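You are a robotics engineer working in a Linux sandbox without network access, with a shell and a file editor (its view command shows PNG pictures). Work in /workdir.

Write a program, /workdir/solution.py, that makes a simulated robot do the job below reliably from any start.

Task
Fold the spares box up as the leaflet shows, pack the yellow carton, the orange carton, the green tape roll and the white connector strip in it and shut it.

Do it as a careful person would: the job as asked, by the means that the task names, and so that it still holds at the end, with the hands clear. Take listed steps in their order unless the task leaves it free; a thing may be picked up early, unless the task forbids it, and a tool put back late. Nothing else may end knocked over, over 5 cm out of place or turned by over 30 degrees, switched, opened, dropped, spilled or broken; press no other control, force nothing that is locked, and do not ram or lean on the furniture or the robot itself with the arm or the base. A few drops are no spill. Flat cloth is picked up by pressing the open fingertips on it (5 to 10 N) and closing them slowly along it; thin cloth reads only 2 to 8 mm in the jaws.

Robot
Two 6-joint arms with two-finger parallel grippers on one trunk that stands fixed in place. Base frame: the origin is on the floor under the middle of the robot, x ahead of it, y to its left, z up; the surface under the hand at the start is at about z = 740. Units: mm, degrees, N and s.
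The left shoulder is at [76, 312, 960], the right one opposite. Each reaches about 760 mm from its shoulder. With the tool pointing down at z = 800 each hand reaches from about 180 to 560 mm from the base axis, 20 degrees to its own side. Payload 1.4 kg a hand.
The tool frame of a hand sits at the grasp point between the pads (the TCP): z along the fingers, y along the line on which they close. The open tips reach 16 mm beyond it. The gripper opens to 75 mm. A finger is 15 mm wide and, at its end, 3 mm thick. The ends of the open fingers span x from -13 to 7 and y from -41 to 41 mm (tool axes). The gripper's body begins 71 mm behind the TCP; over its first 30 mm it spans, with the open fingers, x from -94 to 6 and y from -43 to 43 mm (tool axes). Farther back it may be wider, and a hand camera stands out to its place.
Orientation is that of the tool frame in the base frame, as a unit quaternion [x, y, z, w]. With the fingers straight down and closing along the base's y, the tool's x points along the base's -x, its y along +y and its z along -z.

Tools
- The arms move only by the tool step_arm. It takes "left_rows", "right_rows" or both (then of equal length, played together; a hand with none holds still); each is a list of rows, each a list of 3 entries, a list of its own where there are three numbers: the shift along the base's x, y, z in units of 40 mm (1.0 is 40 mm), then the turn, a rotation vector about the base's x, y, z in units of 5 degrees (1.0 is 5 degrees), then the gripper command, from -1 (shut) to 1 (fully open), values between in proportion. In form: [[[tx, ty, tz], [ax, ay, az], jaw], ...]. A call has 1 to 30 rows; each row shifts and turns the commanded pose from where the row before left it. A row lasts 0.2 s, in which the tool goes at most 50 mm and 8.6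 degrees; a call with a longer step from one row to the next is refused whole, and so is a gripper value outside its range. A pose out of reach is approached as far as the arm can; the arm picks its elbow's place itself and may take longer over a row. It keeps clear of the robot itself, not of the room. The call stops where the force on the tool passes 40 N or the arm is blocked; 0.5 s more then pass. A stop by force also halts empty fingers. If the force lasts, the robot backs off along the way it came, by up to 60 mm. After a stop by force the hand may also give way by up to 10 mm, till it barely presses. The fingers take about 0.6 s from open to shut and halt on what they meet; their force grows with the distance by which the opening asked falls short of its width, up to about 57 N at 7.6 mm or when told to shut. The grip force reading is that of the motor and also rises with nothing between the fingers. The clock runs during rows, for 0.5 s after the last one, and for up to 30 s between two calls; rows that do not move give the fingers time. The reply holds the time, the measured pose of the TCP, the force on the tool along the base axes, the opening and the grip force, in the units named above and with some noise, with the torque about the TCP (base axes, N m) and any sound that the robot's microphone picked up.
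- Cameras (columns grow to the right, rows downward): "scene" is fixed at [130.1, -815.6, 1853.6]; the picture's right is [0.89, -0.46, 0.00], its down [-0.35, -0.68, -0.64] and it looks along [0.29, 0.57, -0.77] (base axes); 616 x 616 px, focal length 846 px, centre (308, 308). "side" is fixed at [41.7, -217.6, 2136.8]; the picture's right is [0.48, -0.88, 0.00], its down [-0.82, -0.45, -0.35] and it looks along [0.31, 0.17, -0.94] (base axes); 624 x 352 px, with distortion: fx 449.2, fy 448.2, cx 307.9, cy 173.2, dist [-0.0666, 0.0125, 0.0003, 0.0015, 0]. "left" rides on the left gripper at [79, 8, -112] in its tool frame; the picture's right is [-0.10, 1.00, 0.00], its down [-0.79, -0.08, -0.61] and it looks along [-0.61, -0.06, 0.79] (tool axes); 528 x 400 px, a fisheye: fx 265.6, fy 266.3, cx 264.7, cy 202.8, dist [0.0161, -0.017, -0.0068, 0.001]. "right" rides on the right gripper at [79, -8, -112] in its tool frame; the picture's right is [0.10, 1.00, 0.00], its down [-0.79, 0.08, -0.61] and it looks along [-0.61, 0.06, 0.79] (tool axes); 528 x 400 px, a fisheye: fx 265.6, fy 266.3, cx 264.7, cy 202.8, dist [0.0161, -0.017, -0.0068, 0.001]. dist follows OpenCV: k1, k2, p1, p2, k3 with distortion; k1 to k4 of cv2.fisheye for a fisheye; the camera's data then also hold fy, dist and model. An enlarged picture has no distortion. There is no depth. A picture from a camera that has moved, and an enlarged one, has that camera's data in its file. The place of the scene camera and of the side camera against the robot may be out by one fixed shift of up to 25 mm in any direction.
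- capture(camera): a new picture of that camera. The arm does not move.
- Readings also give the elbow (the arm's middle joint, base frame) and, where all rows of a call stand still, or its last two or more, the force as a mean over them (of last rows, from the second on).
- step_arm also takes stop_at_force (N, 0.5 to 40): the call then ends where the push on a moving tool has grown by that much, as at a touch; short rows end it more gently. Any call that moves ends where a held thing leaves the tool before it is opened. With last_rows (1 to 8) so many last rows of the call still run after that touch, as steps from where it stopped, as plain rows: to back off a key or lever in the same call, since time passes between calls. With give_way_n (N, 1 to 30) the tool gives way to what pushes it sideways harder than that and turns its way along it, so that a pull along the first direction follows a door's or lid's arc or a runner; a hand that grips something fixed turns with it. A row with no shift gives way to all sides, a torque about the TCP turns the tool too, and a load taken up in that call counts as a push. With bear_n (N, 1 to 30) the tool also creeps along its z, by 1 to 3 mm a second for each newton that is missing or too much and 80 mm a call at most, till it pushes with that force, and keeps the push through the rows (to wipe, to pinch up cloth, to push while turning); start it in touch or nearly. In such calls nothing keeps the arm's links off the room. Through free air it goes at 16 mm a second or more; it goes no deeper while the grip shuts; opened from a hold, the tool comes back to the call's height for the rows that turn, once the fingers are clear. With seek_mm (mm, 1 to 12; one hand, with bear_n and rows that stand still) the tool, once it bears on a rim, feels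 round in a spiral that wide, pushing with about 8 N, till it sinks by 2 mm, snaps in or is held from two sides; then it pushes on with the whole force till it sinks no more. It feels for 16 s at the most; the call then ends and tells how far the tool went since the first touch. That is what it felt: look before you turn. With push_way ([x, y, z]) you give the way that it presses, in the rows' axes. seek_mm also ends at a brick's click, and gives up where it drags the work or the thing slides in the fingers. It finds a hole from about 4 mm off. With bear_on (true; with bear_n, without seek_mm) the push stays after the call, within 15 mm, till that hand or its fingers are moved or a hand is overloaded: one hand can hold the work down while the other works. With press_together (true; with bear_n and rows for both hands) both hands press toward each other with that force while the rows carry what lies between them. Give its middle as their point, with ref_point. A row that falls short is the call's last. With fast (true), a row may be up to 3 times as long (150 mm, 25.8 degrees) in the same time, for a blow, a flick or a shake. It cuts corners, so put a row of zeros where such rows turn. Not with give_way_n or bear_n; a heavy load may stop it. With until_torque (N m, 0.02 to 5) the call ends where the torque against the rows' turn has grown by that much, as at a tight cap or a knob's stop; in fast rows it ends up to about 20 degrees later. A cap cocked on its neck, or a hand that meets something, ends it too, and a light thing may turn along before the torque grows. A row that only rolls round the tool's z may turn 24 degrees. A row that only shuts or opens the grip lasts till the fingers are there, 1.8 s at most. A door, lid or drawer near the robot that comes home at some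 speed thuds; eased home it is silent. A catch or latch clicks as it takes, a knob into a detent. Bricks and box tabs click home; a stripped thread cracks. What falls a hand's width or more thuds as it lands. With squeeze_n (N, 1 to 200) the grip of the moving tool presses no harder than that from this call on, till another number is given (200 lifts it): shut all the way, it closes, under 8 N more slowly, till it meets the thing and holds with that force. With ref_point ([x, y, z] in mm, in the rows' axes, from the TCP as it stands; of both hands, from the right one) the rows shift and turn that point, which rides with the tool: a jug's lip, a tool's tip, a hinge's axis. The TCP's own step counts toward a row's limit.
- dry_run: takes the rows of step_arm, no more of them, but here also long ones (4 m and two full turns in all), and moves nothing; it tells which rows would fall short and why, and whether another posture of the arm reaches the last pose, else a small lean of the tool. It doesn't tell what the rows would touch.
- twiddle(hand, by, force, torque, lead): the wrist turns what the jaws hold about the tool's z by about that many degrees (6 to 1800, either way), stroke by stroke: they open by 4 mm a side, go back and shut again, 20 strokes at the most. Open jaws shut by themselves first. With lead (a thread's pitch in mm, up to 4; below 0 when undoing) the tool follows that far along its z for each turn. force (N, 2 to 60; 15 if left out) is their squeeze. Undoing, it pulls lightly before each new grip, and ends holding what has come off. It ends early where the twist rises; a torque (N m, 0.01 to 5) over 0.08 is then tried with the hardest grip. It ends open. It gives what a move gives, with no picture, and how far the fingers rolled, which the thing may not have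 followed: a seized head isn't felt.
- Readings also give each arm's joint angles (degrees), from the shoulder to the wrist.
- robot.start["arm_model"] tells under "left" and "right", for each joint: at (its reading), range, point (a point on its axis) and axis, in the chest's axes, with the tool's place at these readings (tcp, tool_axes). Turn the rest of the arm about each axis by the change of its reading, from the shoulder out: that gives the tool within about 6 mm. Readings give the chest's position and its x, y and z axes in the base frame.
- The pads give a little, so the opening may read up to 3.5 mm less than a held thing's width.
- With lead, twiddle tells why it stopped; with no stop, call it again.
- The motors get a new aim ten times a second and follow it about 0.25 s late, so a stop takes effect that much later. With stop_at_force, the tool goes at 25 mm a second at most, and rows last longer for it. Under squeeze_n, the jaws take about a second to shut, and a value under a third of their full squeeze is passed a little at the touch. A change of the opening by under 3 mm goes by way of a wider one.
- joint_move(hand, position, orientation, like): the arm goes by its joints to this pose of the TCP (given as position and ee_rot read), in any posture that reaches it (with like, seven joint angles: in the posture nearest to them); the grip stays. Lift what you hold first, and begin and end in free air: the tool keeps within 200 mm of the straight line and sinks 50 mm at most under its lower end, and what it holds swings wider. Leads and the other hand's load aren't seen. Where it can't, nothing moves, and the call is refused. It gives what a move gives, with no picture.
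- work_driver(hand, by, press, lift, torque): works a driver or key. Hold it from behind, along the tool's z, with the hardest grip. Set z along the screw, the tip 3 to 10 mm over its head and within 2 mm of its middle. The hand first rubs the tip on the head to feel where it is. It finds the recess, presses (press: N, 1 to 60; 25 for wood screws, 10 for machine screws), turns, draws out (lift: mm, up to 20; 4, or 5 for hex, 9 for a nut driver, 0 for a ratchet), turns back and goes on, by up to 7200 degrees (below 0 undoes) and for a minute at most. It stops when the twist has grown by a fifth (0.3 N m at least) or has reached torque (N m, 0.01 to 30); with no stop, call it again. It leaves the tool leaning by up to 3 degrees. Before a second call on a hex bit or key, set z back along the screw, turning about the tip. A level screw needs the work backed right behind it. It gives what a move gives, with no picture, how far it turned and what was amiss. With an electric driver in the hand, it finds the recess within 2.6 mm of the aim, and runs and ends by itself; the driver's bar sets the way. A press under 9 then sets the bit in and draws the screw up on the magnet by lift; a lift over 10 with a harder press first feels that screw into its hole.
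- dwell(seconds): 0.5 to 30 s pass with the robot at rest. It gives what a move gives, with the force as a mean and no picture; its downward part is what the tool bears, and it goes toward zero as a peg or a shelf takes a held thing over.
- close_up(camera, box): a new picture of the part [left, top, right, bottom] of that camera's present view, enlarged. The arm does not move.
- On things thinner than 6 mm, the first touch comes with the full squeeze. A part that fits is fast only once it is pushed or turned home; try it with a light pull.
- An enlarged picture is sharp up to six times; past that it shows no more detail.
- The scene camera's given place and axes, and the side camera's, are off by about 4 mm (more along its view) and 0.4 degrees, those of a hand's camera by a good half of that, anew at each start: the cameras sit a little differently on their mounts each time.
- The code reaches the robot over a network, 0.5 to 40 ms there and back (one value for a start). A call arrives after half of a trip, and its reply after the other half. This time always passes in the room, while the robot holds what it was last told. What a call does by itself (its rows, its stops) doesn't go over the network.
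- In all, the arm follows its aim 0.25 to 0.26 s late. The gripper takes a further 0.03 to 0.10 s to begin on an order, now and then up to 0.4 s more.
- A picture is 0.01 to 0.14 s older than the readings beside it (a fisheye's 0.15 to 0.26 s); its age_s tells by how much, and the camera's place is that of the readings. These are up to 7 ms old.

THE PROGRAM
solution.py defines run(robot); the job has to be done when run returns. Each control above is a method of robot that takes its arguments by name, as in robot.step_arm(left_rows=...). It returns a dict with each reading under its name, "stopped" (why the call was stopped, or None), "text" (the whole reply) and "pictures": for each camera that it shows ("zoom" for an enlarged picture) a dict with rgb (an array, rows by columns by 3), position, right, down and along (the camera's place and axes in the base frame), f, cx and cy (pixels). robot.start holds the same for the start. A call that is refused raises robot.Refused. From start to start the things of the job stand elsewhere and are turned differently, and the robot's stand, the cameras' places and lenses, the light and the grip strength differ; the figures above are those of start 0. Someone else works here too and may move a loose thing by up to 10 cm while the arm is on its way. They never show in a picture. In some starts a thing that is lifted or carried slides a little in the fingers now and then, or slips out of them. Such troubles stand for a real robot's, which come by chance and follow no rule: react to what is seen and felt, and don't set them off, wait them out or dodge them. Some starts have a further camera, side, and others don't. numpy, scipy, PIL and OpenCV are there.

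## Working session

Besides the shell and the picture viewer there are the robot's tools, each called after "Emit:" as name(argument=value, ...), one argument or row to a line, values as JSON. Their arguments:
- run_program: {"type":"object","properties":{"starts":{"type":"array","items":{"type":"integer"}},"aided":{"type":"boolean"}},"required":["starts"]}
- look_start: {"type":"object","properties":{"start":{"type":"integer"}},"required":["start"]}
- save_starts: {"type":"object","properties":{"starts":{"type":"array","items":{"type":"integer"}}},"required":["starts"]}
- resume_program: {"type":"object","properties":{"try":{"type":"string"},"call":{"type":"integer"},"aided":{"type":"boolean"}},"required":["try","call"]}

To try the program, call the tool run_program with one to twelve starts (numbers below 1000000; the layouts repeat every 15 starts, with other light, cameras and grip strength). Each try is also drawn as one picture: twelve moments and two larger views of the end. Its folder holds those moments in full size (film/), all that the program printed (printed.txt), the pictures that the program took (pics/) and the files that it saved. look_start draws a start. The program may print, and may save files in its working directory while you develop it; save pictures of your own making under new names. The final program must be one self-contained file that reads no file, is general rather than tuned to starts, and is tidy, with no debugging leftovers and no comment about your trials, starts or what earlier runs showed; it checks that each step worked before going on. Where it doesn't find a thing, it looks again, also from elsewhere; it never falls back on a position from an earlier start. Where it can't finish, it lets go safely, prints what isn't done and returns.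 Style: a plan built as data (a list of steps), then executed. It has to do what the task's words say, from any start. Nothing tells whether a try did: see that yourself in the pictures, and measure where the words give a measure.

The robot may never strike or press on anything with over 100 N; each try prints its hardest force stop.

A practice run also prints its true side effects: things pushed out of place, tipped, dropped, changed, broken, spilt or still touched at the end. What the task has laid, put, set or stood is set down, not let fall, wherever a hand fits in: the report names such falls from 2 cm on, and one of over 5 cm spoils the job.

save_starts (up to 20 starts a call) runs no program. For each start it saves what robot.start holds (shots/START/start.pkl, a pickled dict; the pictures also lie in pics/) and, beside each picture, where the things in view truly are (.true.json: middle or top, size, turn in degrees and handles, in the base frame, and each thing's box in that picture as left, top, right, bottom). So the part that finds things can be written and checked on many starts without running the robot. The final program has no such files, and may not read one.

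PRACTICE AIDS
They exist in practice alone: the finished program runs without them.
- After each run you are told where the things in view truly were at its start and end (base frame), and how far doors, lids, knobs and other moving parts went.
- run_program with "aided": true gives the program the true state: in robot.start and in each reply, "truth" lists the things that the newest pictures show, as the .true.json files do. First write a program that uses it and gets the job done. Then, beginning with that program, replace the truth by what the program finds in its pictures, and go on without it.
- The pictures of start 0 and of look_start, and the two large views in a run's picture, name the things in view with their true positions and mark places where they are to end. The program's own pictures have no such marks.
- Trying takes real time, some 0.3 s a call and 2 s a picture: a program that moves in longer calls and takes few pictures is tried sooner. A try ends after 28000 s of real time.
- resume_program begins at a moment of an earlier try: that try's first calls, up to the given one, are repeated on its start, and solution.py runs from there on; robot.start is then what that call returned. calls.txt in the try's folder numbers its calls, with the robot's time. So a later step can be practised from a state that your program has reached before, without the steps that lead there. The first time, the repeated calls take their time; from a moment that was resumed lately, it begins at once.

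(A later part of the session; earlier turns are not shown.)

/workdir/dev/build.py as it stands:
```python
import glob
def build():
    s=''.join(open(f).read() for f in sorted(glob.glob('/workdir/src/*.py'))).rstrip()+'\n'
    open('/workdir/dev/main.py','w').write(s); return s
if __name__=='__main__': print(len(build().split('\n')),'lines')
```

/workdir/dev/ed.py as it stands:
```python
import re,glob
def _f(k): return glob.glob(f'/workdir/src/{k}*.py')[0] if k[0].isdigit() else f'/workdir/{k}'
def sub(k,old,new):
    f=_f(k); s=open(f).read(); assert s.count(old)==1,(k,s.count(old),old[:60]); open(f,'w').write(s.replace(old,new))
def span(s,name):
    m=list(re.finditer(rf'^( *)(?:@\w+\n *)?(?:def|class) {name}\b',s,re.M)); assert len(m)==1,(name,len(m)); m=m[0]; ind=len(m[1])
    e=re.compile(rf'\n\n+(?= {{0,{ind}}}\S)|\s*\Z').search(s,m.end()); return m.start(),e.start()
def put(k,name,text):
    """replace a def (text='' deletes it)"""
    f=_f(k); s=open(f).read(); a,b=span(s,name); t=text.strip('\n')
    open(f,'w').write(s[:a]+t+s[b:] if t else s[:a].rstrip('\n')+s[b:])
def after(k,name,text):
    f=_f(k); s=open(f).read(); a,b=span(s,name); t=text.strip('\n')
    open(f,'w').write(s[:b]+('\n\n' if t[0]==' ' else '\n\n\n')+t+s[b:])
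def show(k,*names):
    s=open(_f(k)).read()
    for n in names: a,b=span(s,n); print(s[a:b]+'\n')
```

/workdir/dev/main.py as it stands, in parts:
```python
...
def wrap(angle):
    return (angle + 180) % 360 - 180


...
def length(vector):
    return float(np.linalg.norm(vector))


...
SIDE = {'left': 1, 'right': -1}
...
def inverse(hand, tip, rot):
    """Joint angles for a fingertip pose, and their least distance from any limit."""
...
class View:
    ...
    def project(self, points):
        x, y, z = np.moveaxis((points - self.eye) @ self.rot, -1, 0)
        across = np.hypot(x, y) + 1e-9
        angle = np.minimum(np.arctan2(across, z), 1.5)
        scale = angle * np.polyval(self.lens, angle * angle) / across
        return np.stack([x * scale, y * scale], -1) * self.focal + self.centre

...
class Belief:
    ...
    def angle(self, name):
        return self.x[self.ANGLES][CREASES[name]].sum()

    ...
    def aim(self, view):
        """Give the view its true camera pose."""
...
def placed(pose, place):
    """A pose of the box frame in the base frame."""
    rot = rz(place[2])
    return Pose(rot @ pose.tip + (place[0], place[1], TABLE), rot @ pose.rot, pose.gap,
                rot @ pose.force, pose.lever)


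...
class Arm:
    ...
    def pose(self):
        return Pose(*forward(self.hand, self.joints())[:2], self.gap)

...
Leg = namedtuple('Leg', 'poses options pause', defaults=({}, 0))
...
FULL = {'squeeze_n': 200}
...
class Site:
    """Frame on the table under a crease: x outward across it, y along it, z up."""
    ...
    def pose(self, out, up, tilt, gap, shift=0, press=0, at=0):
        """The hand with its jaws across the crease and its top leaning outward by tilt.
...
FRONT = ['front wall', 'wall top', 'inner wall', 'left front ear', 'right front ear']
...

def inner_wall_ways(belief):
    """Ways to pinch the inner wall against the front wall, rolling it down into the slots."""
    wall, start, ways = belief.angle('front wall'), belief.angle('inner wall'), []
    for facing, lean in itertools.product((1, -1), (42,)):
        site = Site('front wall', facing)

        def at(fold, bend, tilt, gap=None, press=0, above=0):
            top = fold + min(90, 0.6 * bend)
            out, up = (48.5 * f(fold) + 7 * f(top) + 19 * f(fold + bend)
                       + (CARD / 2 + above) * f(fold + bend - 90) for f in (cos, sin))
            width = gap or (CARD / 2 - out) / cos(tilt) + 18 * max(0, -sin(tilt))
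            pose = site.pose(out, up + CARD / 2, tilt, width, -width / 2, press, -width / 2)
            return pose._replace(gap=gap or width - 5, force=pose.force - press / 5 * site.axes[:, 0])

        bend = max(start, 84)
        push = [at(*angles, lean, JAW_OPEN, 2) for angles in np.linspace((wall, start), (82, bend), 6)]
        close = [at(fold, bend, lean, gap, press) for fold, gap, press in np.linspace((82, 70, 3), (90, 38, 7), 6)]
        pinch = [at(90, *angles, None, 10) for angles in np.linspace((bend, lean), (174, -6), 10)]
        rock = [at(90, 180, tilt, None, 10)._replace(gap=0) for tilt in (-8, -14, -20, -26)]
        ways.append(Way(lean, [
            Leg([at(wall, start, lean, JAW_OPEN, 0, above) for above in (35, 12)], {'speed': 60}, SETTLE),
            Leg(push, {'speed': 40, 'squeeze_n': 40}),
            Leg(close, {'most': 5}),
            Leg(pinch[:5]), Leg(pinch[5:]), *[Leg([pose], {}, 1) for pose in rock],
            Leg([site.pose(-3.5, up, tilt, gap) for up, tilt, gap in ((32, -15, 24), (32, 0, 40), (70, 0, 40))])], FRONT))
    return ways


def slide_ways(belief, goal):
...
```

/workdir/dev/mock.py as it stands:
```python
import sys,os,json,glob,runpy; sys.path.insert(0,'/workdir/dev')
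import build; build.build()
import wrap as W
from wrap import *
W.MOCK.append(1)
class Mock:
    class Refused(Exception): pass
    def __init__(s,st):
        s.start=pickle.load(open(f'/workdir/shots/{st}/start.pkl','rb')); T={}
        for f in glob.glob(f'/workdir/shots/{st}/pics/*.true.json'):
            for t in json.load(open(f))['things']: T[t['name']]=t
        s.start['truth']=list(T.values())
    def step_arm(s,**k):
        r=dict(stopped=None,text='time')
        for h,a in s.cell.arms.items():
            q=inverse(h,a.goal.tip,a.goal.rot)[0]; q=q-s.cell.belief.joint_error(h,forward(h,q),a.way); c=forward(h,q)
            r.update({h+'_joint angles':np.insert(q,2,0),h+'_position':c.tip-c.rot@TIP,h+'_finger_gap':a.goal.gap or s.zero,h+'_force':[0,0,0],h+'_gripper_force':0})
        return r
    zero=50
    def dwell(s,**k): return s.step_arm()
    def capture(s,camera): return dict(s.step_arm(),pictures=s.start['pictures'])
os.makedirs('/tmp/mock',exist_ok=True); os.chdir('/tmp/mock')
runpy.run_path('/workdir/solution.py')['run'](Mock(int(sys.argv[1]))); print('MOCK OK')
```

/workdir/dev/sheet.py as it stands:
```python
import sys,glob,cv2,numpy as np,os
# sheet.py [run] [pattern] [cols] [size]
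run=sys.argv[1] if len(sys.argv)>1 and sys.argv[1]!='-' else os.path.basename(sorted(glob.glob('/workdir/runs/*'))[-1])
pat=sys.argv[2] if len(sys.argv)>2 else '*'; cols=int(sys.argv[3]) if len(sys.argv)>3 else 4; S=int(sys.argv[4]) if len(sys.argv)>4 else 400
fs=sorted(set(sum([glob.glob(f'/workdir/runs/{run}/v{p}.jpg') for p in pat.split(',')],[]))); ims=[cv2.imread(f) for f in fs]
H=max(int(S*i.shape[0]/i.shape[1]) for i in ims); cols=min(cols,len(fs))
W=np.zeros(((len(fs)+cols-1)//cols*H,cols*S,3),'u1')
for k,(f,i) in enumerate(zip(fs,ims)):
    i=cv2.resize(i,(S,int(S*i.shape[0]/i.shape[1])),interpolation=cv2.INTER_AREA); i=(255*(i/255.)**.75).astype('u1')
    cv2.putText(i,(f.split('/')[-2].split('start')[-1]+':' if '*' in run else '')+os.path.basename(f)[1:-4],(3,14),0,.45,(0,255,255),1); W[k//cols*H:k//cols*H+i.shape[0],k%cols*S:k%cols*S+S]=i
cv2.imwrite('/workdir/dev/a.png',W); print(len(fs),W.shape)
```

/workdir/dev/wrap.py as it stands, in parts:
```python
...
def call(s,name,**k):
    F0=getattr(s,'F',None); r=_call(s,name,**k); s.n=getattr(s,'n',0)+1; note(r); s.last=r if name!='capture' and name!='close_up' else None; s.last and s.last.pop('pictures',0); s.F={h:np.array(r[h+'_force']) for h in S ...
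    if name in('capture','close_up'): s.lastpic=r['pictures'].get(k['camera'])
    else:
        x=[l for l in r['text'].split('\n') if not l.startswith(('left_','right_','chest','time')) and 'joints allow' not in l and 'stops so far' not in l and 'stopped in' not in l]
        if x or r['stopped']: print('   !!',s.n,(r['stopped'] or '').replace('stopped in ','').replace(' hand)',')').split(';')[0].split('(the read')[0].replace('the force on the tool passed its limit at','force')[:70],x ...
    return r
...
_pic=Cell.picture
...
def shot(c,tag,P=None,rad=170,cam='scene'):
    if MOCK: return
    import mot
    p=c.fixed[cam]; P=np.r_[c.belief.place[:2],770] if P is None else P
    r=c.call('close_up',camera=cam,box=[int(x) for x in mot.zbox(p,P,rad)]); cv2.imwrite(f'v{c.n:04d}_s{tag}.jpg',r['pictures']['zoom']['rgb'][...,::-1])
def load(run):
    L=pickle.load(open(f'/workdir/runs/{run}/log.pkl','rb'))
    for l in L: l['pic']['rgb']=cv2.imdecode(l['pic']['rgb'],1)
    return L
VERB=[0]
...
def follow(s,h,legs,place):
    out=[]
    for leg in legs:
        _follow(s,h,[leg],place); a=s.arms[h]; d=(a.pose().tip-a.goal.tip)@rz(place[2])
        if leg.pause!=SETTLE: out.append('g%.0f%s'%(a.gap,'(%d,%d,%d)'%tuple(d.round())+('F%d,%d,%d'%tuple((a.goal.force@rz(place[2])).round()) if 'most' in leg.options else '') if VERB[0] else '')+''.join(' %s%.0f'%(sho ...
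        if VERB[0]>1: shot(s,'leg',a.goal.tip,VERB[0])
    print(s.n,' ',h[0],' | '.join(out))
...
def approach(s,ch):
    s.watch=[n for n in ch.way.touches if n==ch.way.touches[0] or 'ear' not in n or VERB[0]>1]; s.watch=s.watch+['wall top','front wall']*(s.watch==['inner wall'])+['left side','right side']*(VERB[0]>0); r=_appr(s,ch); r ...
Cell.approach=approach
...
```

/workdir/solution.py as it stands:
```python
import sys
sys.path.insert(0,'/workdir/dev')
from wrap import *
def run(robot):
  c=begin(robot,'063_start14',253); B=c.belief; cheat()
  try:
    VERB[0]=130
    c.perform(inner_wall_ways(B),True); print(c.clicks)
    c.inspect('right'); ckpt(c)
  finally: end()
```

Emit:
resume_program(
  try="063_start14",
  call=253,
  aided=true,
)

```text
start 14: the program ran to its end; ended at 661 s after 39 calls; force stops 0; side effects: sb box lid is still touched; picture: runs/065_start14/film.png
truly, at the start (base frame, mm): spares box middle [443.0, -263.0, 741.0], turned -14.0 degrees; yellow carton middle [357.0, 113.0, 749.0], turned 131.0 degrees; spares box inside top [443.0, -261.0, 743.0], turned -14.0 degrees; orange carton middle [723.0, 91.0, 749.0], turned -16.0 degrees; green tape roll middle [465.0, 114.0, 749.0], turned 155.0 degrees; white connector strip middle [542.0, 188.0, 748.0], turned -163.0 degrees; brass thumb nut middle [355.0, 515.0, 747.0], turned -90.0 degrees; spares box left side middle [335.0, -236.0, 741.0], turned to 0.0 degrees (shut 90.0, open 0.0); rusty burr middle [355.0, 425.0, 755.0], turned -90.0 degrees; ring burr middle [355.0, 590.0, 752.0], turned -90.0 degrees; coffee grinder middle [495.0, 515.0, 808.0], turned -90.0 degrees; spares box left back ear middle [361.0, -134.0, 741.0], turned to 0.0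 degrees (shut 90.0, open 0.0); spares box back wall middle [468.0, -160.0, 741.0], turned to -0.0 degrees (shut 90.0, open 0.0); spares box left front ear middle [309.0, -341.0, 741.0], turned to -0.0 degrees (shut 90.0, open 0.0); spares box front wall middle [417.0, -366.0, 741.0], turned to -0.0 degrees (shut 90.0, open 0.0); new burr middle [400.0, 355.0, 755.0], turned -90.0 degrees
truly, at the end (base frame, mm): spares box middle [465.0, -267.0, 742.0], turned -11.0 degrees; yellow carton middle [357.0, 113.0, 749.0], turned 131.0 degrees; spares box inside top [466.0, -266.0, 743.0], turned -11.0 degrees; orange carton middle [723.0, 91.0, 749.0], turned -16.0 degrees; green tape roll middle [465.0, 114.0, 749.0], turned 155.0 degrees; white connector strip middle [542.0, 188.0, 748.0], turned -163.0 degrees; spares box lid middle [503.0, -65.0, 741.0], turned to 0.1 degrees (shut 90.0, open 0.0); spares box back wall middle [485.0, -163.0, 741.0], turned to -0.1 degrees (shut 90.0, open 0.0); spares box left lid wing middle [405.0, -43.0, 742.0], turned to 0.3 degrees (shut 90.0, open 0.0); spares box right lid wing middle [603.0, -80.0, 742.0], turned to 0.3 degrees (shut 90.0, open 0.0); spares box lid flap middle [521.0, 30.0, 742.0], turned to 0.4 degrees (shut 90.0, open 0.0); spares box left back ear middle [416.0, -175.0, 771.0], turned to 82.8 degrees (shut 90.0, open 0.0); spares box right back ear middle [544.0, -197.0, 770.0], turned to 78.9 degrees (shut 90.0, open 0.0); spares box inner wall middle [449.0, -355.0, 795.0], turned to 69.6 degrees (shut 90.0, open 0.0); spares box left side middle [375.0, -250.0, 765.0], turned to 77.7 degrees (shut 90.0, open 0.0); spares box right side middle [554.0, -284.0, 765.0], turned to 80.3 degrees (shut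 90.0, open 0.0)
truly, parts that move: spares box left side turns from 90 (shut) to 0 (open) degrees: 0 at the start, 0 to 77.7 on the way, 77.7 at the end; spares box left back ear turns from 90 (shut) to 0 (open) degrees: 0 at the start, 0 to 82.8 on the way, 82.8 at the end; spares box back wall turns from 90 (shut) to 0 (open) degrees: -0 at the start, -0.1 to -0 on the way, -0.1 at the end; spares box left front ear turns from 90 (shut) to 0 (open) degrees: -0 at the start, -0 to 109 on the way, 83.9 at the end; spares box front wall turns from 90 (shut) to 0 (open) degrees: -0 at the start, -0 to 91.1 on the way, 52.4 at the end; spares box lid turns from 90 (shut) to 0 (open) degrees: 0.1 at the start, 0 to 0.1 on the way, 0.1 at the end; spares box inner wall turns from 90 (shut) to 0 (open) degrees: 23.5 at the start, 23.5 to 122.6 on the way, 69.6 at the end; spares box left lid wing turns from 90 (shut) to 0 (open) degrees: 0.3 at the start, 0.3 to 0.3 on the way, 0.3 at the end
   !! 270 row 5 (right): the held thing left the tool  [-2.   1.5 19.4] [ 3.8 -0.6  2.6]
290   r g75(-2,-4,-3) fw84 wt47 iw33 lfe101 rfe97 | g38(-1,0,-3)F0,1,-3 fw91 wt46 iw37 lfe109 rfe104 | g22(-1,-3,5) fw91 wt41 iw63 lfe99 rfe95 | g16(3,3,9) fw91 wt35 iw98 lfe92 rfe92 | g12(3,2,9) fw90 wt37 iw113 lfe91 rfe91 | g10(3,2,7) fw90 wt45 iw123 lfe90 rfe90 | g9(3,2,5) fw90 wt51 iw123 lfe90 rfe90 | g10(3,3,3) fw91 wt58 iw121 lfe90 rfe90 | g40(-1,3,-8) fw53 wt37 iw70 lfe84 rfe84
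0
292 seen 466,-271,-11 /465,-267,-11 t0 l=0/0 [173. 226.]
CK 292
```

```bash
cd /workdir/dev; python3 - <<'E'
from ed import *
put('70','inner_wall_ways','''
def inner_wall_ways(belief):
    """Ways to press the inner wall down over the ears and pinch its tabs into the slots."""
    wall, start, ways = belief.angle('front wall'), belief.angle('inner wall'), []
    for facing, lean in itertools.product((1, -1), (20, 8)):
        site = Site('front wall', facing)

        def at(fold, bend, tilt=lean, gap=68, press=0, above=0):
            top = fold + min(90, 0.6 * bend)
            out, up = (48.5 * f(fold) + 7 * f(top) + 25 * f(fold + bend)
                       + (CARD / 2 + above) * f(fold + bend - 90) for f in (cos, sin))
            return site.pose(out, up + CARD / 2, tilt, gap, -gap / 2, press, -gap / 2)

        bend = max(start, 80)
        push = [at(*angles, press=2) for angles in np.linspace((wall, start), (70, bend), 5)]
        over = [at(*angles, press=7) for angles in np.linspace((70, bend), (80, 132), 8)]
        back = [at(fold, 134, lean, gap, 11) for fold, gap in np.linspace((80, 60), (90, 29), 6)]
        shut = [at(90, *values, 11) for values in ((146, lean * 0.8, 24), (155, lean * 0.6, 20),
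                                                   (164, lean * 0.3, 16), (172, 0, 12.5), (180, -4, 9))]
        rock = [at(90, 180, tilt, 10 - tilt / 2.5, 11)._replace(gap=0) for tilt in (-8, -14, -20)]
        ways.append(Way(lean, [
            Leg([at(wall, start, above=above) for above in (40, 12)], {'speed': 60}, SETTLE),
            Leg(push + over[:1], {'speed': 40, 'squeeze_n': 30}),
            Leg(over, {'most': 10}),
            Leg(back), Leg(shut), *[Leg([pose], {}, 1) for pose in rock],
            Leg([site.pose(-3.5, up, tilt, gap) for up, tilt, gap in ((25, -12, 24), (25, 0, 40), (70, 0, 40))])], FRONT))
    return ways
''')
E
cd ..; python3 dev/mock.py 14 | tail -1 | cut -c1-200
```

```text
MOCK OK
```

Emit:
resume_program(
  try="063_start14",
  call=253,
  aided=true,
)

```text
start 14: the program ran to its end; ended at 655 s after 35 calls; force stops 0; side effects: sb box lid is still touched; picture: runs/066_start14/film.png
truly, at the start (base frame, mm): spares box middle [443.0, -263.0, 741.0], turned -14.0 degrees; yellow carton middle [357.0, 113.0, 749.0], turned 131.0 degrees; spares box inside top [443.0, -261.0, 743.0], turned -14.0 degrees; orange carton middle [723.0, 91.0, 749.0], turned -16.0 degrees; green tape roll middle [465.0, 114.0, 749.0], turned 155.0 degrees; white connector strip middle [542.0, 188.0, 748.0], turned -163.0 degrees; brass thumb nut middle [355.0, 515.0, 747.0], turned -90.0 degrees; spares box left side middle [335.0, -236.0, 741.0], turned to 0.0 degrees (shut 90.0, open 0.0); rusty burr middle [355.0, 425.0, 755.0], turned -90.0 degrees; ring burr middle [355.0, 590.0, 752.0], turned -90.0 degrees; coffee grinder middle [495.0, 515.0, 808.0], turned -90.0 degrees; spares box left back ear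 middle [361.0, -134.0, 741.0], turned to 0.0 degrees (shut 90.0, open 0.0); spares box back wall middle [468.0, -160.0, 741.0], turned to -0.0 degrees (shut 90.0, open 0.0); spares box left front ear middle [309.0, -341.0, 741.0], turned to -0.0 degrees (shut 90.0, open 0.0); spares box front wall middle [417.0, -366.0, 741.0], turned to -0.0 degrees (shut 90.0, open 0.0); new burr middle [400.0, 355.0, 755.0], turned -90.0 degrees
truly, at the end (base frame, mm): spares box middle [465.0, -268.0, 742.0], turned -11.0 degrees; yellow carton middle [357.0, 113.0, 749.0], turned 131.0 degrees; spares box inside top [466.0, -266.0, 743.0], turned -11.0 degrees; orange carton middle [723.0, 91.0, 749.0], turned -16.0 degrees; green tape roll middle [465.0, 114.0, 749.0], turned 155.0 degrees; white connector strip middle [542.0, 188.0, 748.0], turned -163.0 degrees; spares box lid middle [503.0, -65.0, 741.0], turned to 0.1 degrees (shut 90.0, open 0.0); spares box back wall middle [485.0, -164.0, 741.0], turned to -0.1 degrees (shut 90.0, open 0.0); spares box left lid wing middle [405.0, -43.0, 742.0], turned to 0.3 degrees (shut 90.0, open 0.0); spares box right lid wing middle [603.0, -80.0, 742.0], turned to 0.3 degrees (shut 90.0, open 0.0); spares box lid flap middle [521.0, 29.0, 742.0], turned to 0.4 degrees (shut 90.0, open 0.0); spares box left back ear middle [416.0, -175.0, 771.0], turned to 82.8 degrees (shut 90.0, open 0.0); spares box right back ear middle [544.0, -198.0, 770.0], turned to 78.9 degrees (shut 90.0, open 0.0); spares box inner wall middle [447.0, -363.0, 806.0], turned to 26.6 degrees (shut 90.0, open 0.0); spares box left side middle [375.0, -251.0, 765.0], turned to 77.7 degrees (shut 90.0, open 0.0); spares box right side middle [554.0,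 -284.0, 765.0], turned to 80.3 degrees (shut 90.0, open 0.0)
truly, parts that move: spares box left side turns from 90 (shut) to 0 (open) degrees: 0 at the start, 0 to 77.7 on the way, 77.7 at the end; spares box left back ear turns from 90 (shut) to 0 (open) degrees: 0 at the start, 0 to 82.8 on the way, 82.8 at the end; spares box back wall turns from 90 (shut) to 0 (open) degrees: -0 at the start, -1 to -0 on the way, -0.1 at the end; spares box left front ear turns from 90 (shut) to 0 (open) degrees: -0 at the start, -0 to 117.1 on the way, 84.2 at the end; spares box front wall turns from 90 (shut) to 0 (open) degrees: -0 at the start, -0 to 92.9 on the way, 70.2 at the end; spares box lid turns from 90 (shut) to 0 (open) degrees: 0.1 at the start, 0 to 0.8 on the way, 0.1 at the end; spares box inner wall turns from 90 (shut) to 0 (open) degrees: 23.5 at the start, 23.5 to 41.6 on the way, 26.6 at the end; spares box left lid wing turns from 90 (shut) to 0 (open) degrees: 0.3 at the start, 0.3 to 0.3 on the way, 0.3 at the end
286   r g68(-2,-5,-8) fw70 wt50 iw36 lfe84 rfe84 | g68(-2,6,10)F1,0,-6 fw93 wt49 iw38 lfe117 rfe113 | g31(-3,-2,12) fw92 wt52 iw42 lfe117 rfe111 | g10(2,7,22) fw91 wt61 iw32 lfe116 rfe111 | g0(2,8,21) fw90 wt66 iw28 lfe115 rfe110 | g0(2,-2,20) fw75 wt75 iw35 lfe94 rfe88 | g0(2,-8,17) fw66 wt79 iw35 lfe88 rfe88 | g40(1,-12,-4) fw70 wt50 iw29 lfe84 rfe85
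0
288 seen 466,-271,-11 /465,-268,-11 t0 l=0/0 [193. 262.]
CK 288
```

```bash
cd /workdir; ls runs/066_start14/*leg* | head -4; python3 dev/sheet.py - '02[56]*leg*,027[01]*leg*' 3 500
```

```text
runs/066_start14/v0260_sleg.jpg
runs/066_start14/v0262_sleg.jpg
runs/066_start14/v0271_sleg.jpg
runs/066_start14/v0273_sleg.jpg
3 (500, 1500, 3)
```

View /workdir/dev/a.png

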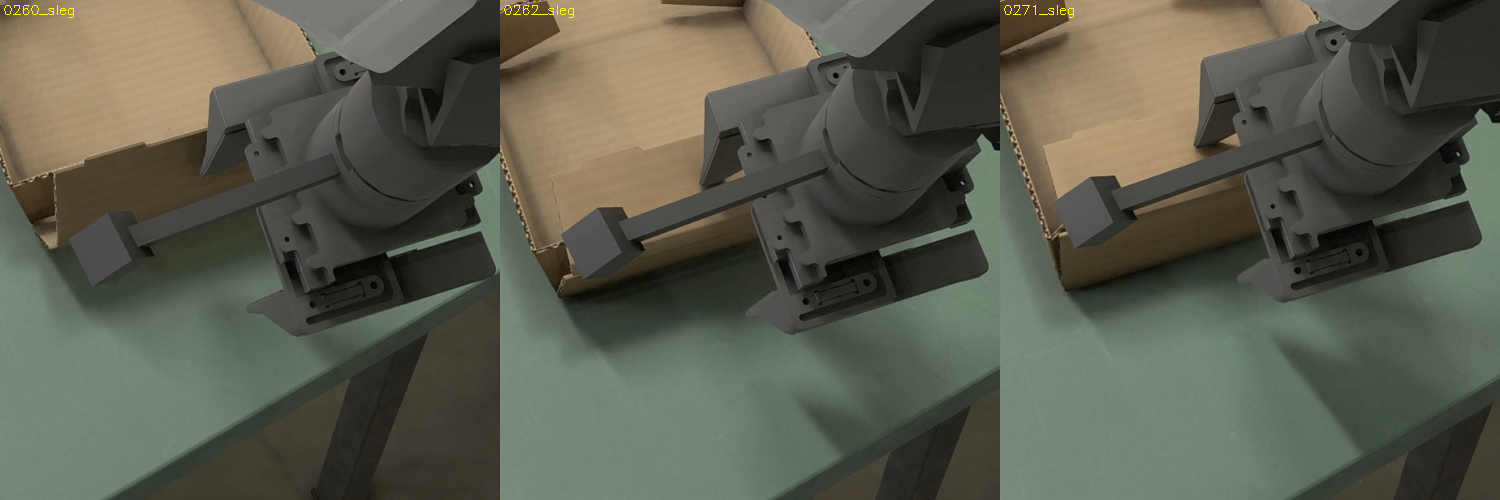

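```bash
cd /workdir/dev; python3 - <<'E'
from ed import *
sub('70',"7 * f(top) + 25 * f(fold + bend)","7 * f(top) + 35 * f(fold + bend)")
sub('70',"""        bend = max(start, 80)
        push = [at(*angles, press=2) for angles in np.linspace((wall, start), (70, bend), 5)]
        over = [at(*angles, press=7) for angles in np.linspace((70, bend), (80, 132), 8)]
        back = [at(fold, 134, lean, gap, 11) for fold, gap in np.linspace((80, 60), (90, 29), 6)]
        shut = [at(90, *values, 11) for values in ((146, lean * 0.8, 24), (155, lean * 0.6, 20),
                                                   (164, lean * 0.3, 16), (172, 0, 12.5), (180, -4, 9))]
        rock = [at(90, 180, tilt, 10 - tilt / 2.5, 11)._replace(gap=0) for tilt in (-8, -14, -20)]
""","""        bend = max(start, 76)
        push = [at(*angles) for angles in np.linspace((wall, start), (72, bend), 5)]
        over = [at(*angles, press=press) for *angles, press in np.linspace((72, bend, 2), (74, 140, 10), 9)]
        back = [at(fold, 140, lean, gap, 10) for fold, gap in np.linspace((76, 60), (90, 32), 6)]
        shut = [at(90, *values, 10) for values in ((148, lean * 0.8, 27), (156, lean * 0.6, 22),
                                                   (164, lean * 0.3, 18), (172, 0, 14), (180, -4, 10))]
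        rock = [at(90, 180, tilt, 10 - tilt / 2, 10)._replace(gap=0) for tilt in (-8, -14, -20)]
""")
sub('70',"'squeeze_n': 30","'squeeze_n': 22")
E
cd ..; python3 dev/mock.py 14 | tail -1 | cut -c1-200
```

```text
MOCK OK
```

Emit:
resume_program(
  try="063_start14",
  call=253,
  aided=true,
)

```text
start 14: the program ran to its end; ended at 655 s after 35 calls; force stops 0; side effects: sb box lid is still touched; picture: runs/067_start14/film.png
truly, at the start (base frame, mm): spares box middle [443.0, -263.0, 741.0], turned -14.0 degrees; yellow carton middle [357.0, 113.0, 749.0], turned 131.0 degrees; spares box inside top [443.0, -261.0, 743.0], turned -14.0 degrees; orange carton middle [723.0, 91.0, 749.0], turned -16.0 degrees; green tape roll middle [465.0, 114.0, 749.0], turned 155.0 degrees; white connector strip middle [542.0, 188.0, 748.0], turned -163.0 degrees; brass thumb nut middle [355.0, 515.0, 747.0], turned -90.0 degrees; spares box left side middle [335.0, -236.0, 741.0], turned to 0.0 degrees (shut 90.0, open 0.0); rusty burr middle [355.0, 425.0, 755.0], turned -90.0 degrees; ring burr middle [355.0, 590.0, 752.0], turned -90.0 degrees; coffee grinder middle [495.0, 515.0, 808.0], turned -90.0 degrees; spares box left back ear middle [361.0, -134.0, 741.0], turned to 0.0 degrees (shut 90.0, open 0.0); spares box back wall middle [468.0, -160.0, 741.0], turned to -0.0 degrees (shut 90.0, open 0.0); spares box left front ear middle [309.0, -341.0, 741.0], turned to -0.0 degrees (shut 90.0, open 0.0); spares box front wall middle [417.0, -366.0, 741.0], turned to -0.0 degrees (shut 90.0, open 0.0); new burr middle [400.0, 355.0, 755.0], turned -90.0 degrees
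truly, at the end (base frame, mm): spares box middle [465.0, -268.0, 742.0], turned -11.0 degrees; yellow carton middle [357.0, 113.0, 749.0], turned 131.0 degrees; spares box inside top [466.0, -266.0, 743.0], turned -11.0 degrees; orange carton middle [723.0, 91.0, 749.0], turned -16.0 degrees; green tape roll middle [465.0, 114.0, 749.0], turned 155.0 degrees; white connector strip middle [542.0, 188.0, 748.0], turned -163.0 degrees; spares box lid middle [503.0, -65.0, 741.0], turned to 0.4 degrees (shut 90.0, open 0.0); spares box back wall middle [485.0, -164.0, 742.0], turned to -0.5 degrees (shut 90.0, open 0.0); spares box left lid wing middle [405.0, -44.0, 742.0], turned to 0.3 degrees (shut 90.0, open 0.0); spares box right lid wing middle [603.0, -81.0, 742.0], turned to 0.3 degrees (shut 90.0, open 0.0); spares box lid flap middle [521.0, 29.0, 742.0], turned to 0.4 degrees (shut 90.0, open 0.0); spares box left back ear middle [416.0, -176.0, 771.0], turned to 82.8 degrees (shut 90.0, open 0.0); spares box right back ear middle [544.0, -198.0, 770.0], turned to 78.9 degrees (shut 90.0, open 0.0); spares box inner wall middle [448.0, -358.0, 799.0], turned to 54.6 degrees (shut 90.0, open 0.0); spares box left side middle [375.0, -251.0, 765.0], turned to 77.7 degrees (shut 90.0, open 0.0); spares box right side middle [554.0, -285.0, 765.0], turned to 80.3 degrees (shut 90.0, open 0.0)
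truly, parts that move: spares box left side turns from 90 (shut) to 0 (open) degrees: 0 at the start, 0 to 88 on the way, 77.7 at the end; spares box left back ear turns from 90 (shut) to 0 (open) degrees: 0 at the start, 0 to 82.8 on the way, 82.8 at the end; spares box back wall turns from 90 (shut) to 0 (open) degrees: -0 at the start, -0.5 to 6.8 on the way, -0.5 at the end; spares box left front ear turns from 90 (shut) to 0 (open) degrees: -0 at the start, -0 to 113.2 on the way, 84 at the end; spares box front wall turns from 90 (shut) to 0 (open) degrees: -0 at the start, -0 to 91.5 on the way, 52 at the end; spares box lid turns from 90 (shut) to 0 (open) degrees: 0.1 at the start, 0 to 0.4 on the way, 0.4 at the end; spares box inner wall turns from 90 (shut) to 0 (open) degrees: 23.5 at the start, 23.5 to 93.3 on the way, 54.6 at the end; spares box left lid wing turns from 90 (shut) to 0 (open) degrees: 0.3 at the start, 0.3 to 0.3 on the way, 0.3 at the end
286   r g68(-2,-1,-4) fw71 wt45 iw33 lfe84 rfe84 | g69(-2,14,9)F1,-5,-10 fw91 wt46 iw53 lfe113 rfe107 | g39(-2,0,-9) fw87 wt69 iw70 lfe89 rfe89 rs87 | g23(0,6,-16) fw91 wt71 iw92 lfe92 rfe92 ls88 | g23(0,8,-14) fw91 wt71 iw93 lfe92 rfe92 ls88 | g23(1,10,-8) fw91 wt71 iw93 lfe92 rfe92 ls88 | g24(1,12,-1) fw91 wt71 iw93 lfe92 rfe92 ls88 | g40(-1,4,-4) fw52 wt40 iw55 lfe84 rfe84
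0
288 seen 465,-273,-11 /465,-268,-11 t0 l=0/0 [182. 249.]
CK 288
```

```bash
cd /workdir/dev; python3 - <<'E'
from ed import *
sub('70',"'squeeze_n': 22","**FULL")
sub('70',"""        site = Site('front wall', facing)

        def at(fold, bend, tilt=lean""","""        site = Site('front wall', facing, 55 * facing)

        def at(fold, bend, tilt=lean""")
sub('70',"""        rock = [at(90, 180, tilt, 10 - tilt / 2, 10)._replace(gap=0) for tilt in (-8, -14, -20)]
""","""        rock = [Site('front wall', facing, 55 * facing, a * facing).pose(-3.5, up, 0, 10, 0, press) for a, up, press in ((10, 6, 8), (20, 8, 8), (28, 10, 10), (36, 10, 12), (44, 10, 18), (50, 10, 26), (20, 10, 0))]
""")
sub('70',"Leg(back), Leg(shut), *[Leg([pose], {}, 1) for pose in rock],","*[Leg([pose]) for pose in back[1::2] + shut + rock],")
sub('dev/wrap.py',"out.append('g%.0f%s'%(a.gap,","out.append('g%.0f%s%s'%(a.gap,'/%.0fN'%s.last[h+'_gripper_force'] if VERB[0] and s.last else '',")
sub('dev/wrap.py',"    p=c.fixed[cam]; P=","    if cam in SIDE:\n        v=_pic(c,cam); del c.lastpic; c.belief.aim(v); q=v.project(P); k=rad*266/length(P-v.eye)\n        try: r=c.call('close_up',camera=cam,box=[int(x) for x in np.clip([q[0]-k,q[1]-k,q[0]+k,q[1]+k],0,[528,400]*2)]); cv2.imwrite(f'v{c.n:04d}_s{tag}.jpg',r['pictures']['zoom']['rgb'][...,::-1])\n        except c.robot.Refused: print('no view',q)\n        return\n    p=c.fixed[cam]; P=")
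E
cd ..; cat > /tmp/t.py <<'E'
import sys; sys.path.insert(0,'/workdir/dev')
import build; build.build()
from wrap import *
c,t=pickle.loads(pickle.load(open('/workdir/runs/063_start14/ck.pkl','rb'))[253])
for a in (0,20,28,32,36,44):
  for al in (40,55,70):
    p=placed(Site('front wall',-1,-al,-a).pose(-3.5,14,0,10),c.belief.place); q,m=inverse('right',p.tip,p.rot); print(a,al,p.tip,q,round(m))
print(c.arms['left'].goal)
E
python3 /tmp/t.py
```

```text
0 40 [ 408.1 -335.9  754. ] [-6.5 40.5 99.9 39.6 90.   4.9] 48
0 55 [ 393.4 -332.9  754. ] [ -6.3  37.9 104.6  37.5  90.    5.1] 51
0 70 [ 378.7 -329.9  754. ] [ -6.1  35.4 109.1  35.4  90.    5.3] 53
20 40 [ 408.1 -335.9  754. ] [-7.2 60.9 68.3 70.7 88.5  4. ] 17
20 55 [ 393.4 -332.9  754. ] [-7.  57.5 75.1 67.3 88.5  4.2] 21
20 70 [ 378.7 -329.9  754. ] [-6.9 54.4 81.3 64.2 88.4  4.3] 24
28 40 [ 408.1 -335.9  754. ] [-7.3 71.7 51.4 84.9 88.1  3.6] 3
28 55 [ 393.4 -332.9  754. ] [-7.2 67.2 60.6 80.1 88.   3.7] 8
28 70 [ 378.7 -329.9  754. ] [-7.1 63.4 68.4 76.1 87.9  3.9] 12
32 40 [ 408.1 -335.9  754. ] [-7.4 78.5 40.  93.4 87.9  3.4] -5
32 55 [ 393.4 -332.9  754. ] [-7.3 72.7 52.  87.2 87.8  3.5] 1
32 70 [ 378.7 -329.9  754. ] [-7.2 68.3 61.1 82.5 87.7  3.6] 6
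36 40 [ 408.1 -335.9  754. ] [ -7.5  92.7  13.8 109.5  87.7   3.2] -21
36 55 [ 393.4 -332.9  754. ] [-7.4 79.3 41.4 95.2 87.6  3.3] -7
36 70 [ 378.7 -329.9  754. ] [-7.2 73.8 52.9 89.2 87.5  3.4] -1
44 40 [ 408.1 -335.9  754. ] [ -7.6  95.5  13.8 114.7  87.3   2.8] -27
44 55 [ 393.4 -332.9  754. ] [ -7.5  95.7  13.8 114.5  87.3   2.8] -26
44 70 [ 378.7 -329.9  754. ] [ -7.4  88.5  28.7 106.7  87.2   2.9] -19
Pose(tip=array([499.9, -80.4, 744.8]), rot=array([[-0.7, -0.7,  0.2],
       [-0.7,  0.7, -0.2],
       [-0. , -0.3, -1. ]]), gap=0, force=array([ -0.,  -0., -14.]), lever=0.0)
```

```bash
cd /workdir/dev; python3 - <<'E'
from ed import *
sub('70',"((10, 6, 8), (20, 8, 8), (28, 10, 10), (36, 10, 12), (44, 10, 18), (50, 10, 26), (20, 10, 0))","((15, 7, 8), (26, 13, 12), (26, 13, 22), (26, 13, 30), (26, 13, 35), (20, 13, 3))")
sub('70',"((25, -12, 24), (25, 0, 40), (70, 0, 40))","((18, 0, 16), (25, 0, 40), (70, 0, 40))")
sub('70',"(70, 0, 40))])], FRONT))","(70, 0, 40))])], FRONT + ['left side', 'right side', 'base']))")
sub('dev/wrap.py',"if VERB[0]>1: shot(s,'leg',a.goal.tip,VERB[0])","if VERB[0]>1: shot(s,'leg',a.goal.tip,VERB[0],*VERB[1:])")
sub('dev/wrap.py',"or 'ear' not in n or VERB[0]>1]","or 'ear' not in n and 'side' not in n or VERB[0]>1 and n=='left front ear']")
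sub('dev/wrap.py',"+['left side','right side']*(VERB[0]>0)","")
E
cd ..; sed -i "s/VERB\[0\]=130/VERB[:]=[70,'left']/" solution.py; python3 dev/mock.py 14 | tail -1 | cut -c1-200
```

```text
MOCK OK
```

Emit:
resume_program(
  try="063_start14",
  call=253,
  aided=true,
)

```text
start 14: the program ran to its end; ended at 666 s after 73 calls; force stops 0; side effects: sb box lid is still touched; picture: runs/068_start14/film.png
truly, at the start (base frame, mm): spares box middle [443.0, -263.0, 741.0], turned -14.0 degrees; yellow carton middle [357.0, 113.0, 749.0], turned 131.0 degrees; spares box inside top [443.0, -261.0, 743.0], turned -14.0 degrees; orange carton middle [723.0, 91.0, 749.0], turned -16.0 degrees; green tape roll middle [465.0, 114.0, 749.0], turned 155.0 degrees; white connector strip middle [542.0, 188.0, 748.0], turned -163.0 degrees; brass thumb nut middle [355.0, 515.0, 747.0], turned -90.0 degrees; spares box left side middle [335.0, -236.0, 741.0], turned to 0.0 degrees (shut 90.0, open 0.0); rusty burr middle [355.0, 425.0, 755.0], turned -90.0 degrees; ring burr middle [355.0, 590.0, 752.0], turned -90.0 degrees; coffee grinder middle [495.0, 515.0, 808.0], turned -90.0 degrees; spares box left back ear middle [361.0, -134.0, 741.0], turned to 0.0 degrees (shut 90.0, open 0.0); spares box back wall middle [468.0, -160.0, 741.0], turned to -0.0 degrees (shut 90.0, open 0.0); spares box left front ear middle [309.0, -341.0, 741.0], turned to -0.0 degrees (shut 90.0, open 0.0); spares box front wall middle [417.0, -366.0, 741.0], turned to -0.0 degrees (shut 90.0, open 0.0); new burr middle [400.0, 355.0, 755.0], turned -90.0 degrees
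truly, at the end (base frame, mm): spares box middle [469.0, -273.0, 741.0], turned -15.0 degrees; yellow carton middle [357.0, 113.0, 749.0], turned 131.0 degrees; spares box inside top [469.0, -272.0, 743.0], turned -15.0 degrees; orange carton middle [723.0, 91.0, 749.0], turned -16.0 degrees; green tape roll middle [465.0, 114.0, 749.0], turned 155.0 degrees; white connector strip middle [542.0, 188.0, 748.0], turned -163.0 degrees; spares box lid middle [523.0, -74.0, 742.0], turned to -0.2 degrees (shut 90.0, open 0.0); spares box left lid wing middle [427.0, -45.0, 742.0], turned to 0.3 degrees (shut 90.0, open 0.0); spares box back wall middle [496.0, -171.0, 742.0], turned to 0.2 degrees (shut 90.0, open 0.0); spares box lid flap middle [548.0, 18.0, 742.0], turned to 0.5 degrees (shut 90.0, open 0.0); spares box left back ear middle [432.0, -179.0, 766.0], turned to 82.7 degrees (shut 90.0, open 0.0); spares box right lid wing middle [620.0, -98.0, 742.0], turned to 0.4 degrees (shut 90.0, open 0.0); spares box wall top middle [448.0, -349.0, 790.0], turned to 78.3 degrees (shut 90.0, open 0.0); spares box right back ear middle [549.0, -209.0, 766.0], turned to 78.9 degrees (shut 90.0, open 0.0); spares box inner wall middle [449.0, -346.0, 767.0], turned to 100.7 degrees (shut 90.0, open 0.0); spares box left side middle [385.0, -251.0, 766.0], turned to 88.8 degrees (shut 90.0, open 0.0)
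truly, parts that move: spares box left side turns from 90 (shut) to 0 (open) degrees: 0 at the start, 0 to 89.3 on the way, 88.8 at the end; spares box left back ear turns from 90 (shut) to 0 (open) degrees: 0 at the start, 0 to 82.8 on the way, 82.7 at the end; spares box back wall turns from 90 (shut) to 0 (open) degrees: -0 at the start, -0.9 to 0.2 on the way, 0.2 at the end; spares box left front ear turns from 90 (shut) to 0 (open) degrees: -0 at the start, -0 to 112 on the way, 89.6 at the end; spares box front wall turns from 90 (shut) to 0 (open) degrees: -0 at the start, -0 to 90.7 on the way, 89.5 at the end; spares box lid turns from 90 (shut) to 0 (open) degrees: 0.1 at the start, -0.2 to 0.7 on the way, -0.2 at the end; spares box inner wall turns from 90 (shut) to 0 (open) degrees: 23.5 at the start, 23.5 to 118.1 on the way, 100.7 at the end; spares box left lid wing turns from 90 (shut) to 0 (open) degrees: 0.3 at the start, 0.3 to 0.3 on the way, 0.3 at the end
no view [ 35.4 -72.7]
no view [ 41.8 -78. ]
no view [ 67.9 -96.9]
no view [ 69.9 -98.2]
no view [ 72.3 -98.5]
no view [ 75.1 -98.2]
no view [ 76.3 -98.6]
no view [ 76.5 -98.8]
no view [ 76.4 -99.1]
no view [ 75.7 -99.3]
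no view [ 74.9 -99.5]
   !! 288 row 2 (right): the held thing left the tool  [-1.4  2.2 19. ] [ 2.6 -1.   1.1]
   !! 289 row 2 (right): the held thing left the tool  [ 2.6 -1.   1.1] [ 0.6 -0.1  0.3]
no view [  98. -107.]
no view [  93.7 -107.1]
no view [  93.7 -107.1]
no view [  93.7 -107.1]
   !! 298  ['heard: click, click']
no view [  93.5 -107. ]
no view [  93.6 -107. ]
no view [ 53.1 -86.6]
306   r g68/0N(-2,-1,-3) fw72 wt44 iw32 lfe84 | g68/2N(-1,-4,-10)F1,-5,-6 fw87 wt64 iw90 lfe89 | g55/1N(-2,-4,-14) fw88 wt63 iw92 lfe89 | g43/1N(-3,-3,-15) fw88 wt62 iw90 lfe89 | g33/1N(-4,-3,-15) fw88 wt62 iw90 lfe89 | g27/1N(-4,-4,-16) fw88 wt62 iw97 lfe89 | g22/1N(-4,-3,-16) fw89 wt63 iw102 lfe90 | g18/2N(-2,-3,-16) fw89 wt64 iw106 lfe90 | g14/0N(-2,-2,-15) fw90 wt64 iw111 lfe90 | g11/3N(-2,-1,-15) fw90 wt65 iw115 lfe90 | g9/23N(6,-2,-6) fw90 wt62 iw118 lfe90 | g10/2N(31,0,-12) fw90 wt70 iw109 lfe90 | g10/2N(35,0,-15) fw90 wt78 iw102 lfe90 | g10/2N(35,0,-16) fw90 wt80 iw100 lfe90 | g10/2N(35,0,-19) fw90 wt80 iw100 lfe90 | g10/2N(17,0,-10) fw90 wt80 iw100 lfe90 | g40/0N(2,1,0) fw90 wt78 iw101 lfe90
1
308 seen 464,-273,-17 /469,-273,-15 t0 l=0/0 [108. 176.]
CK 308
```

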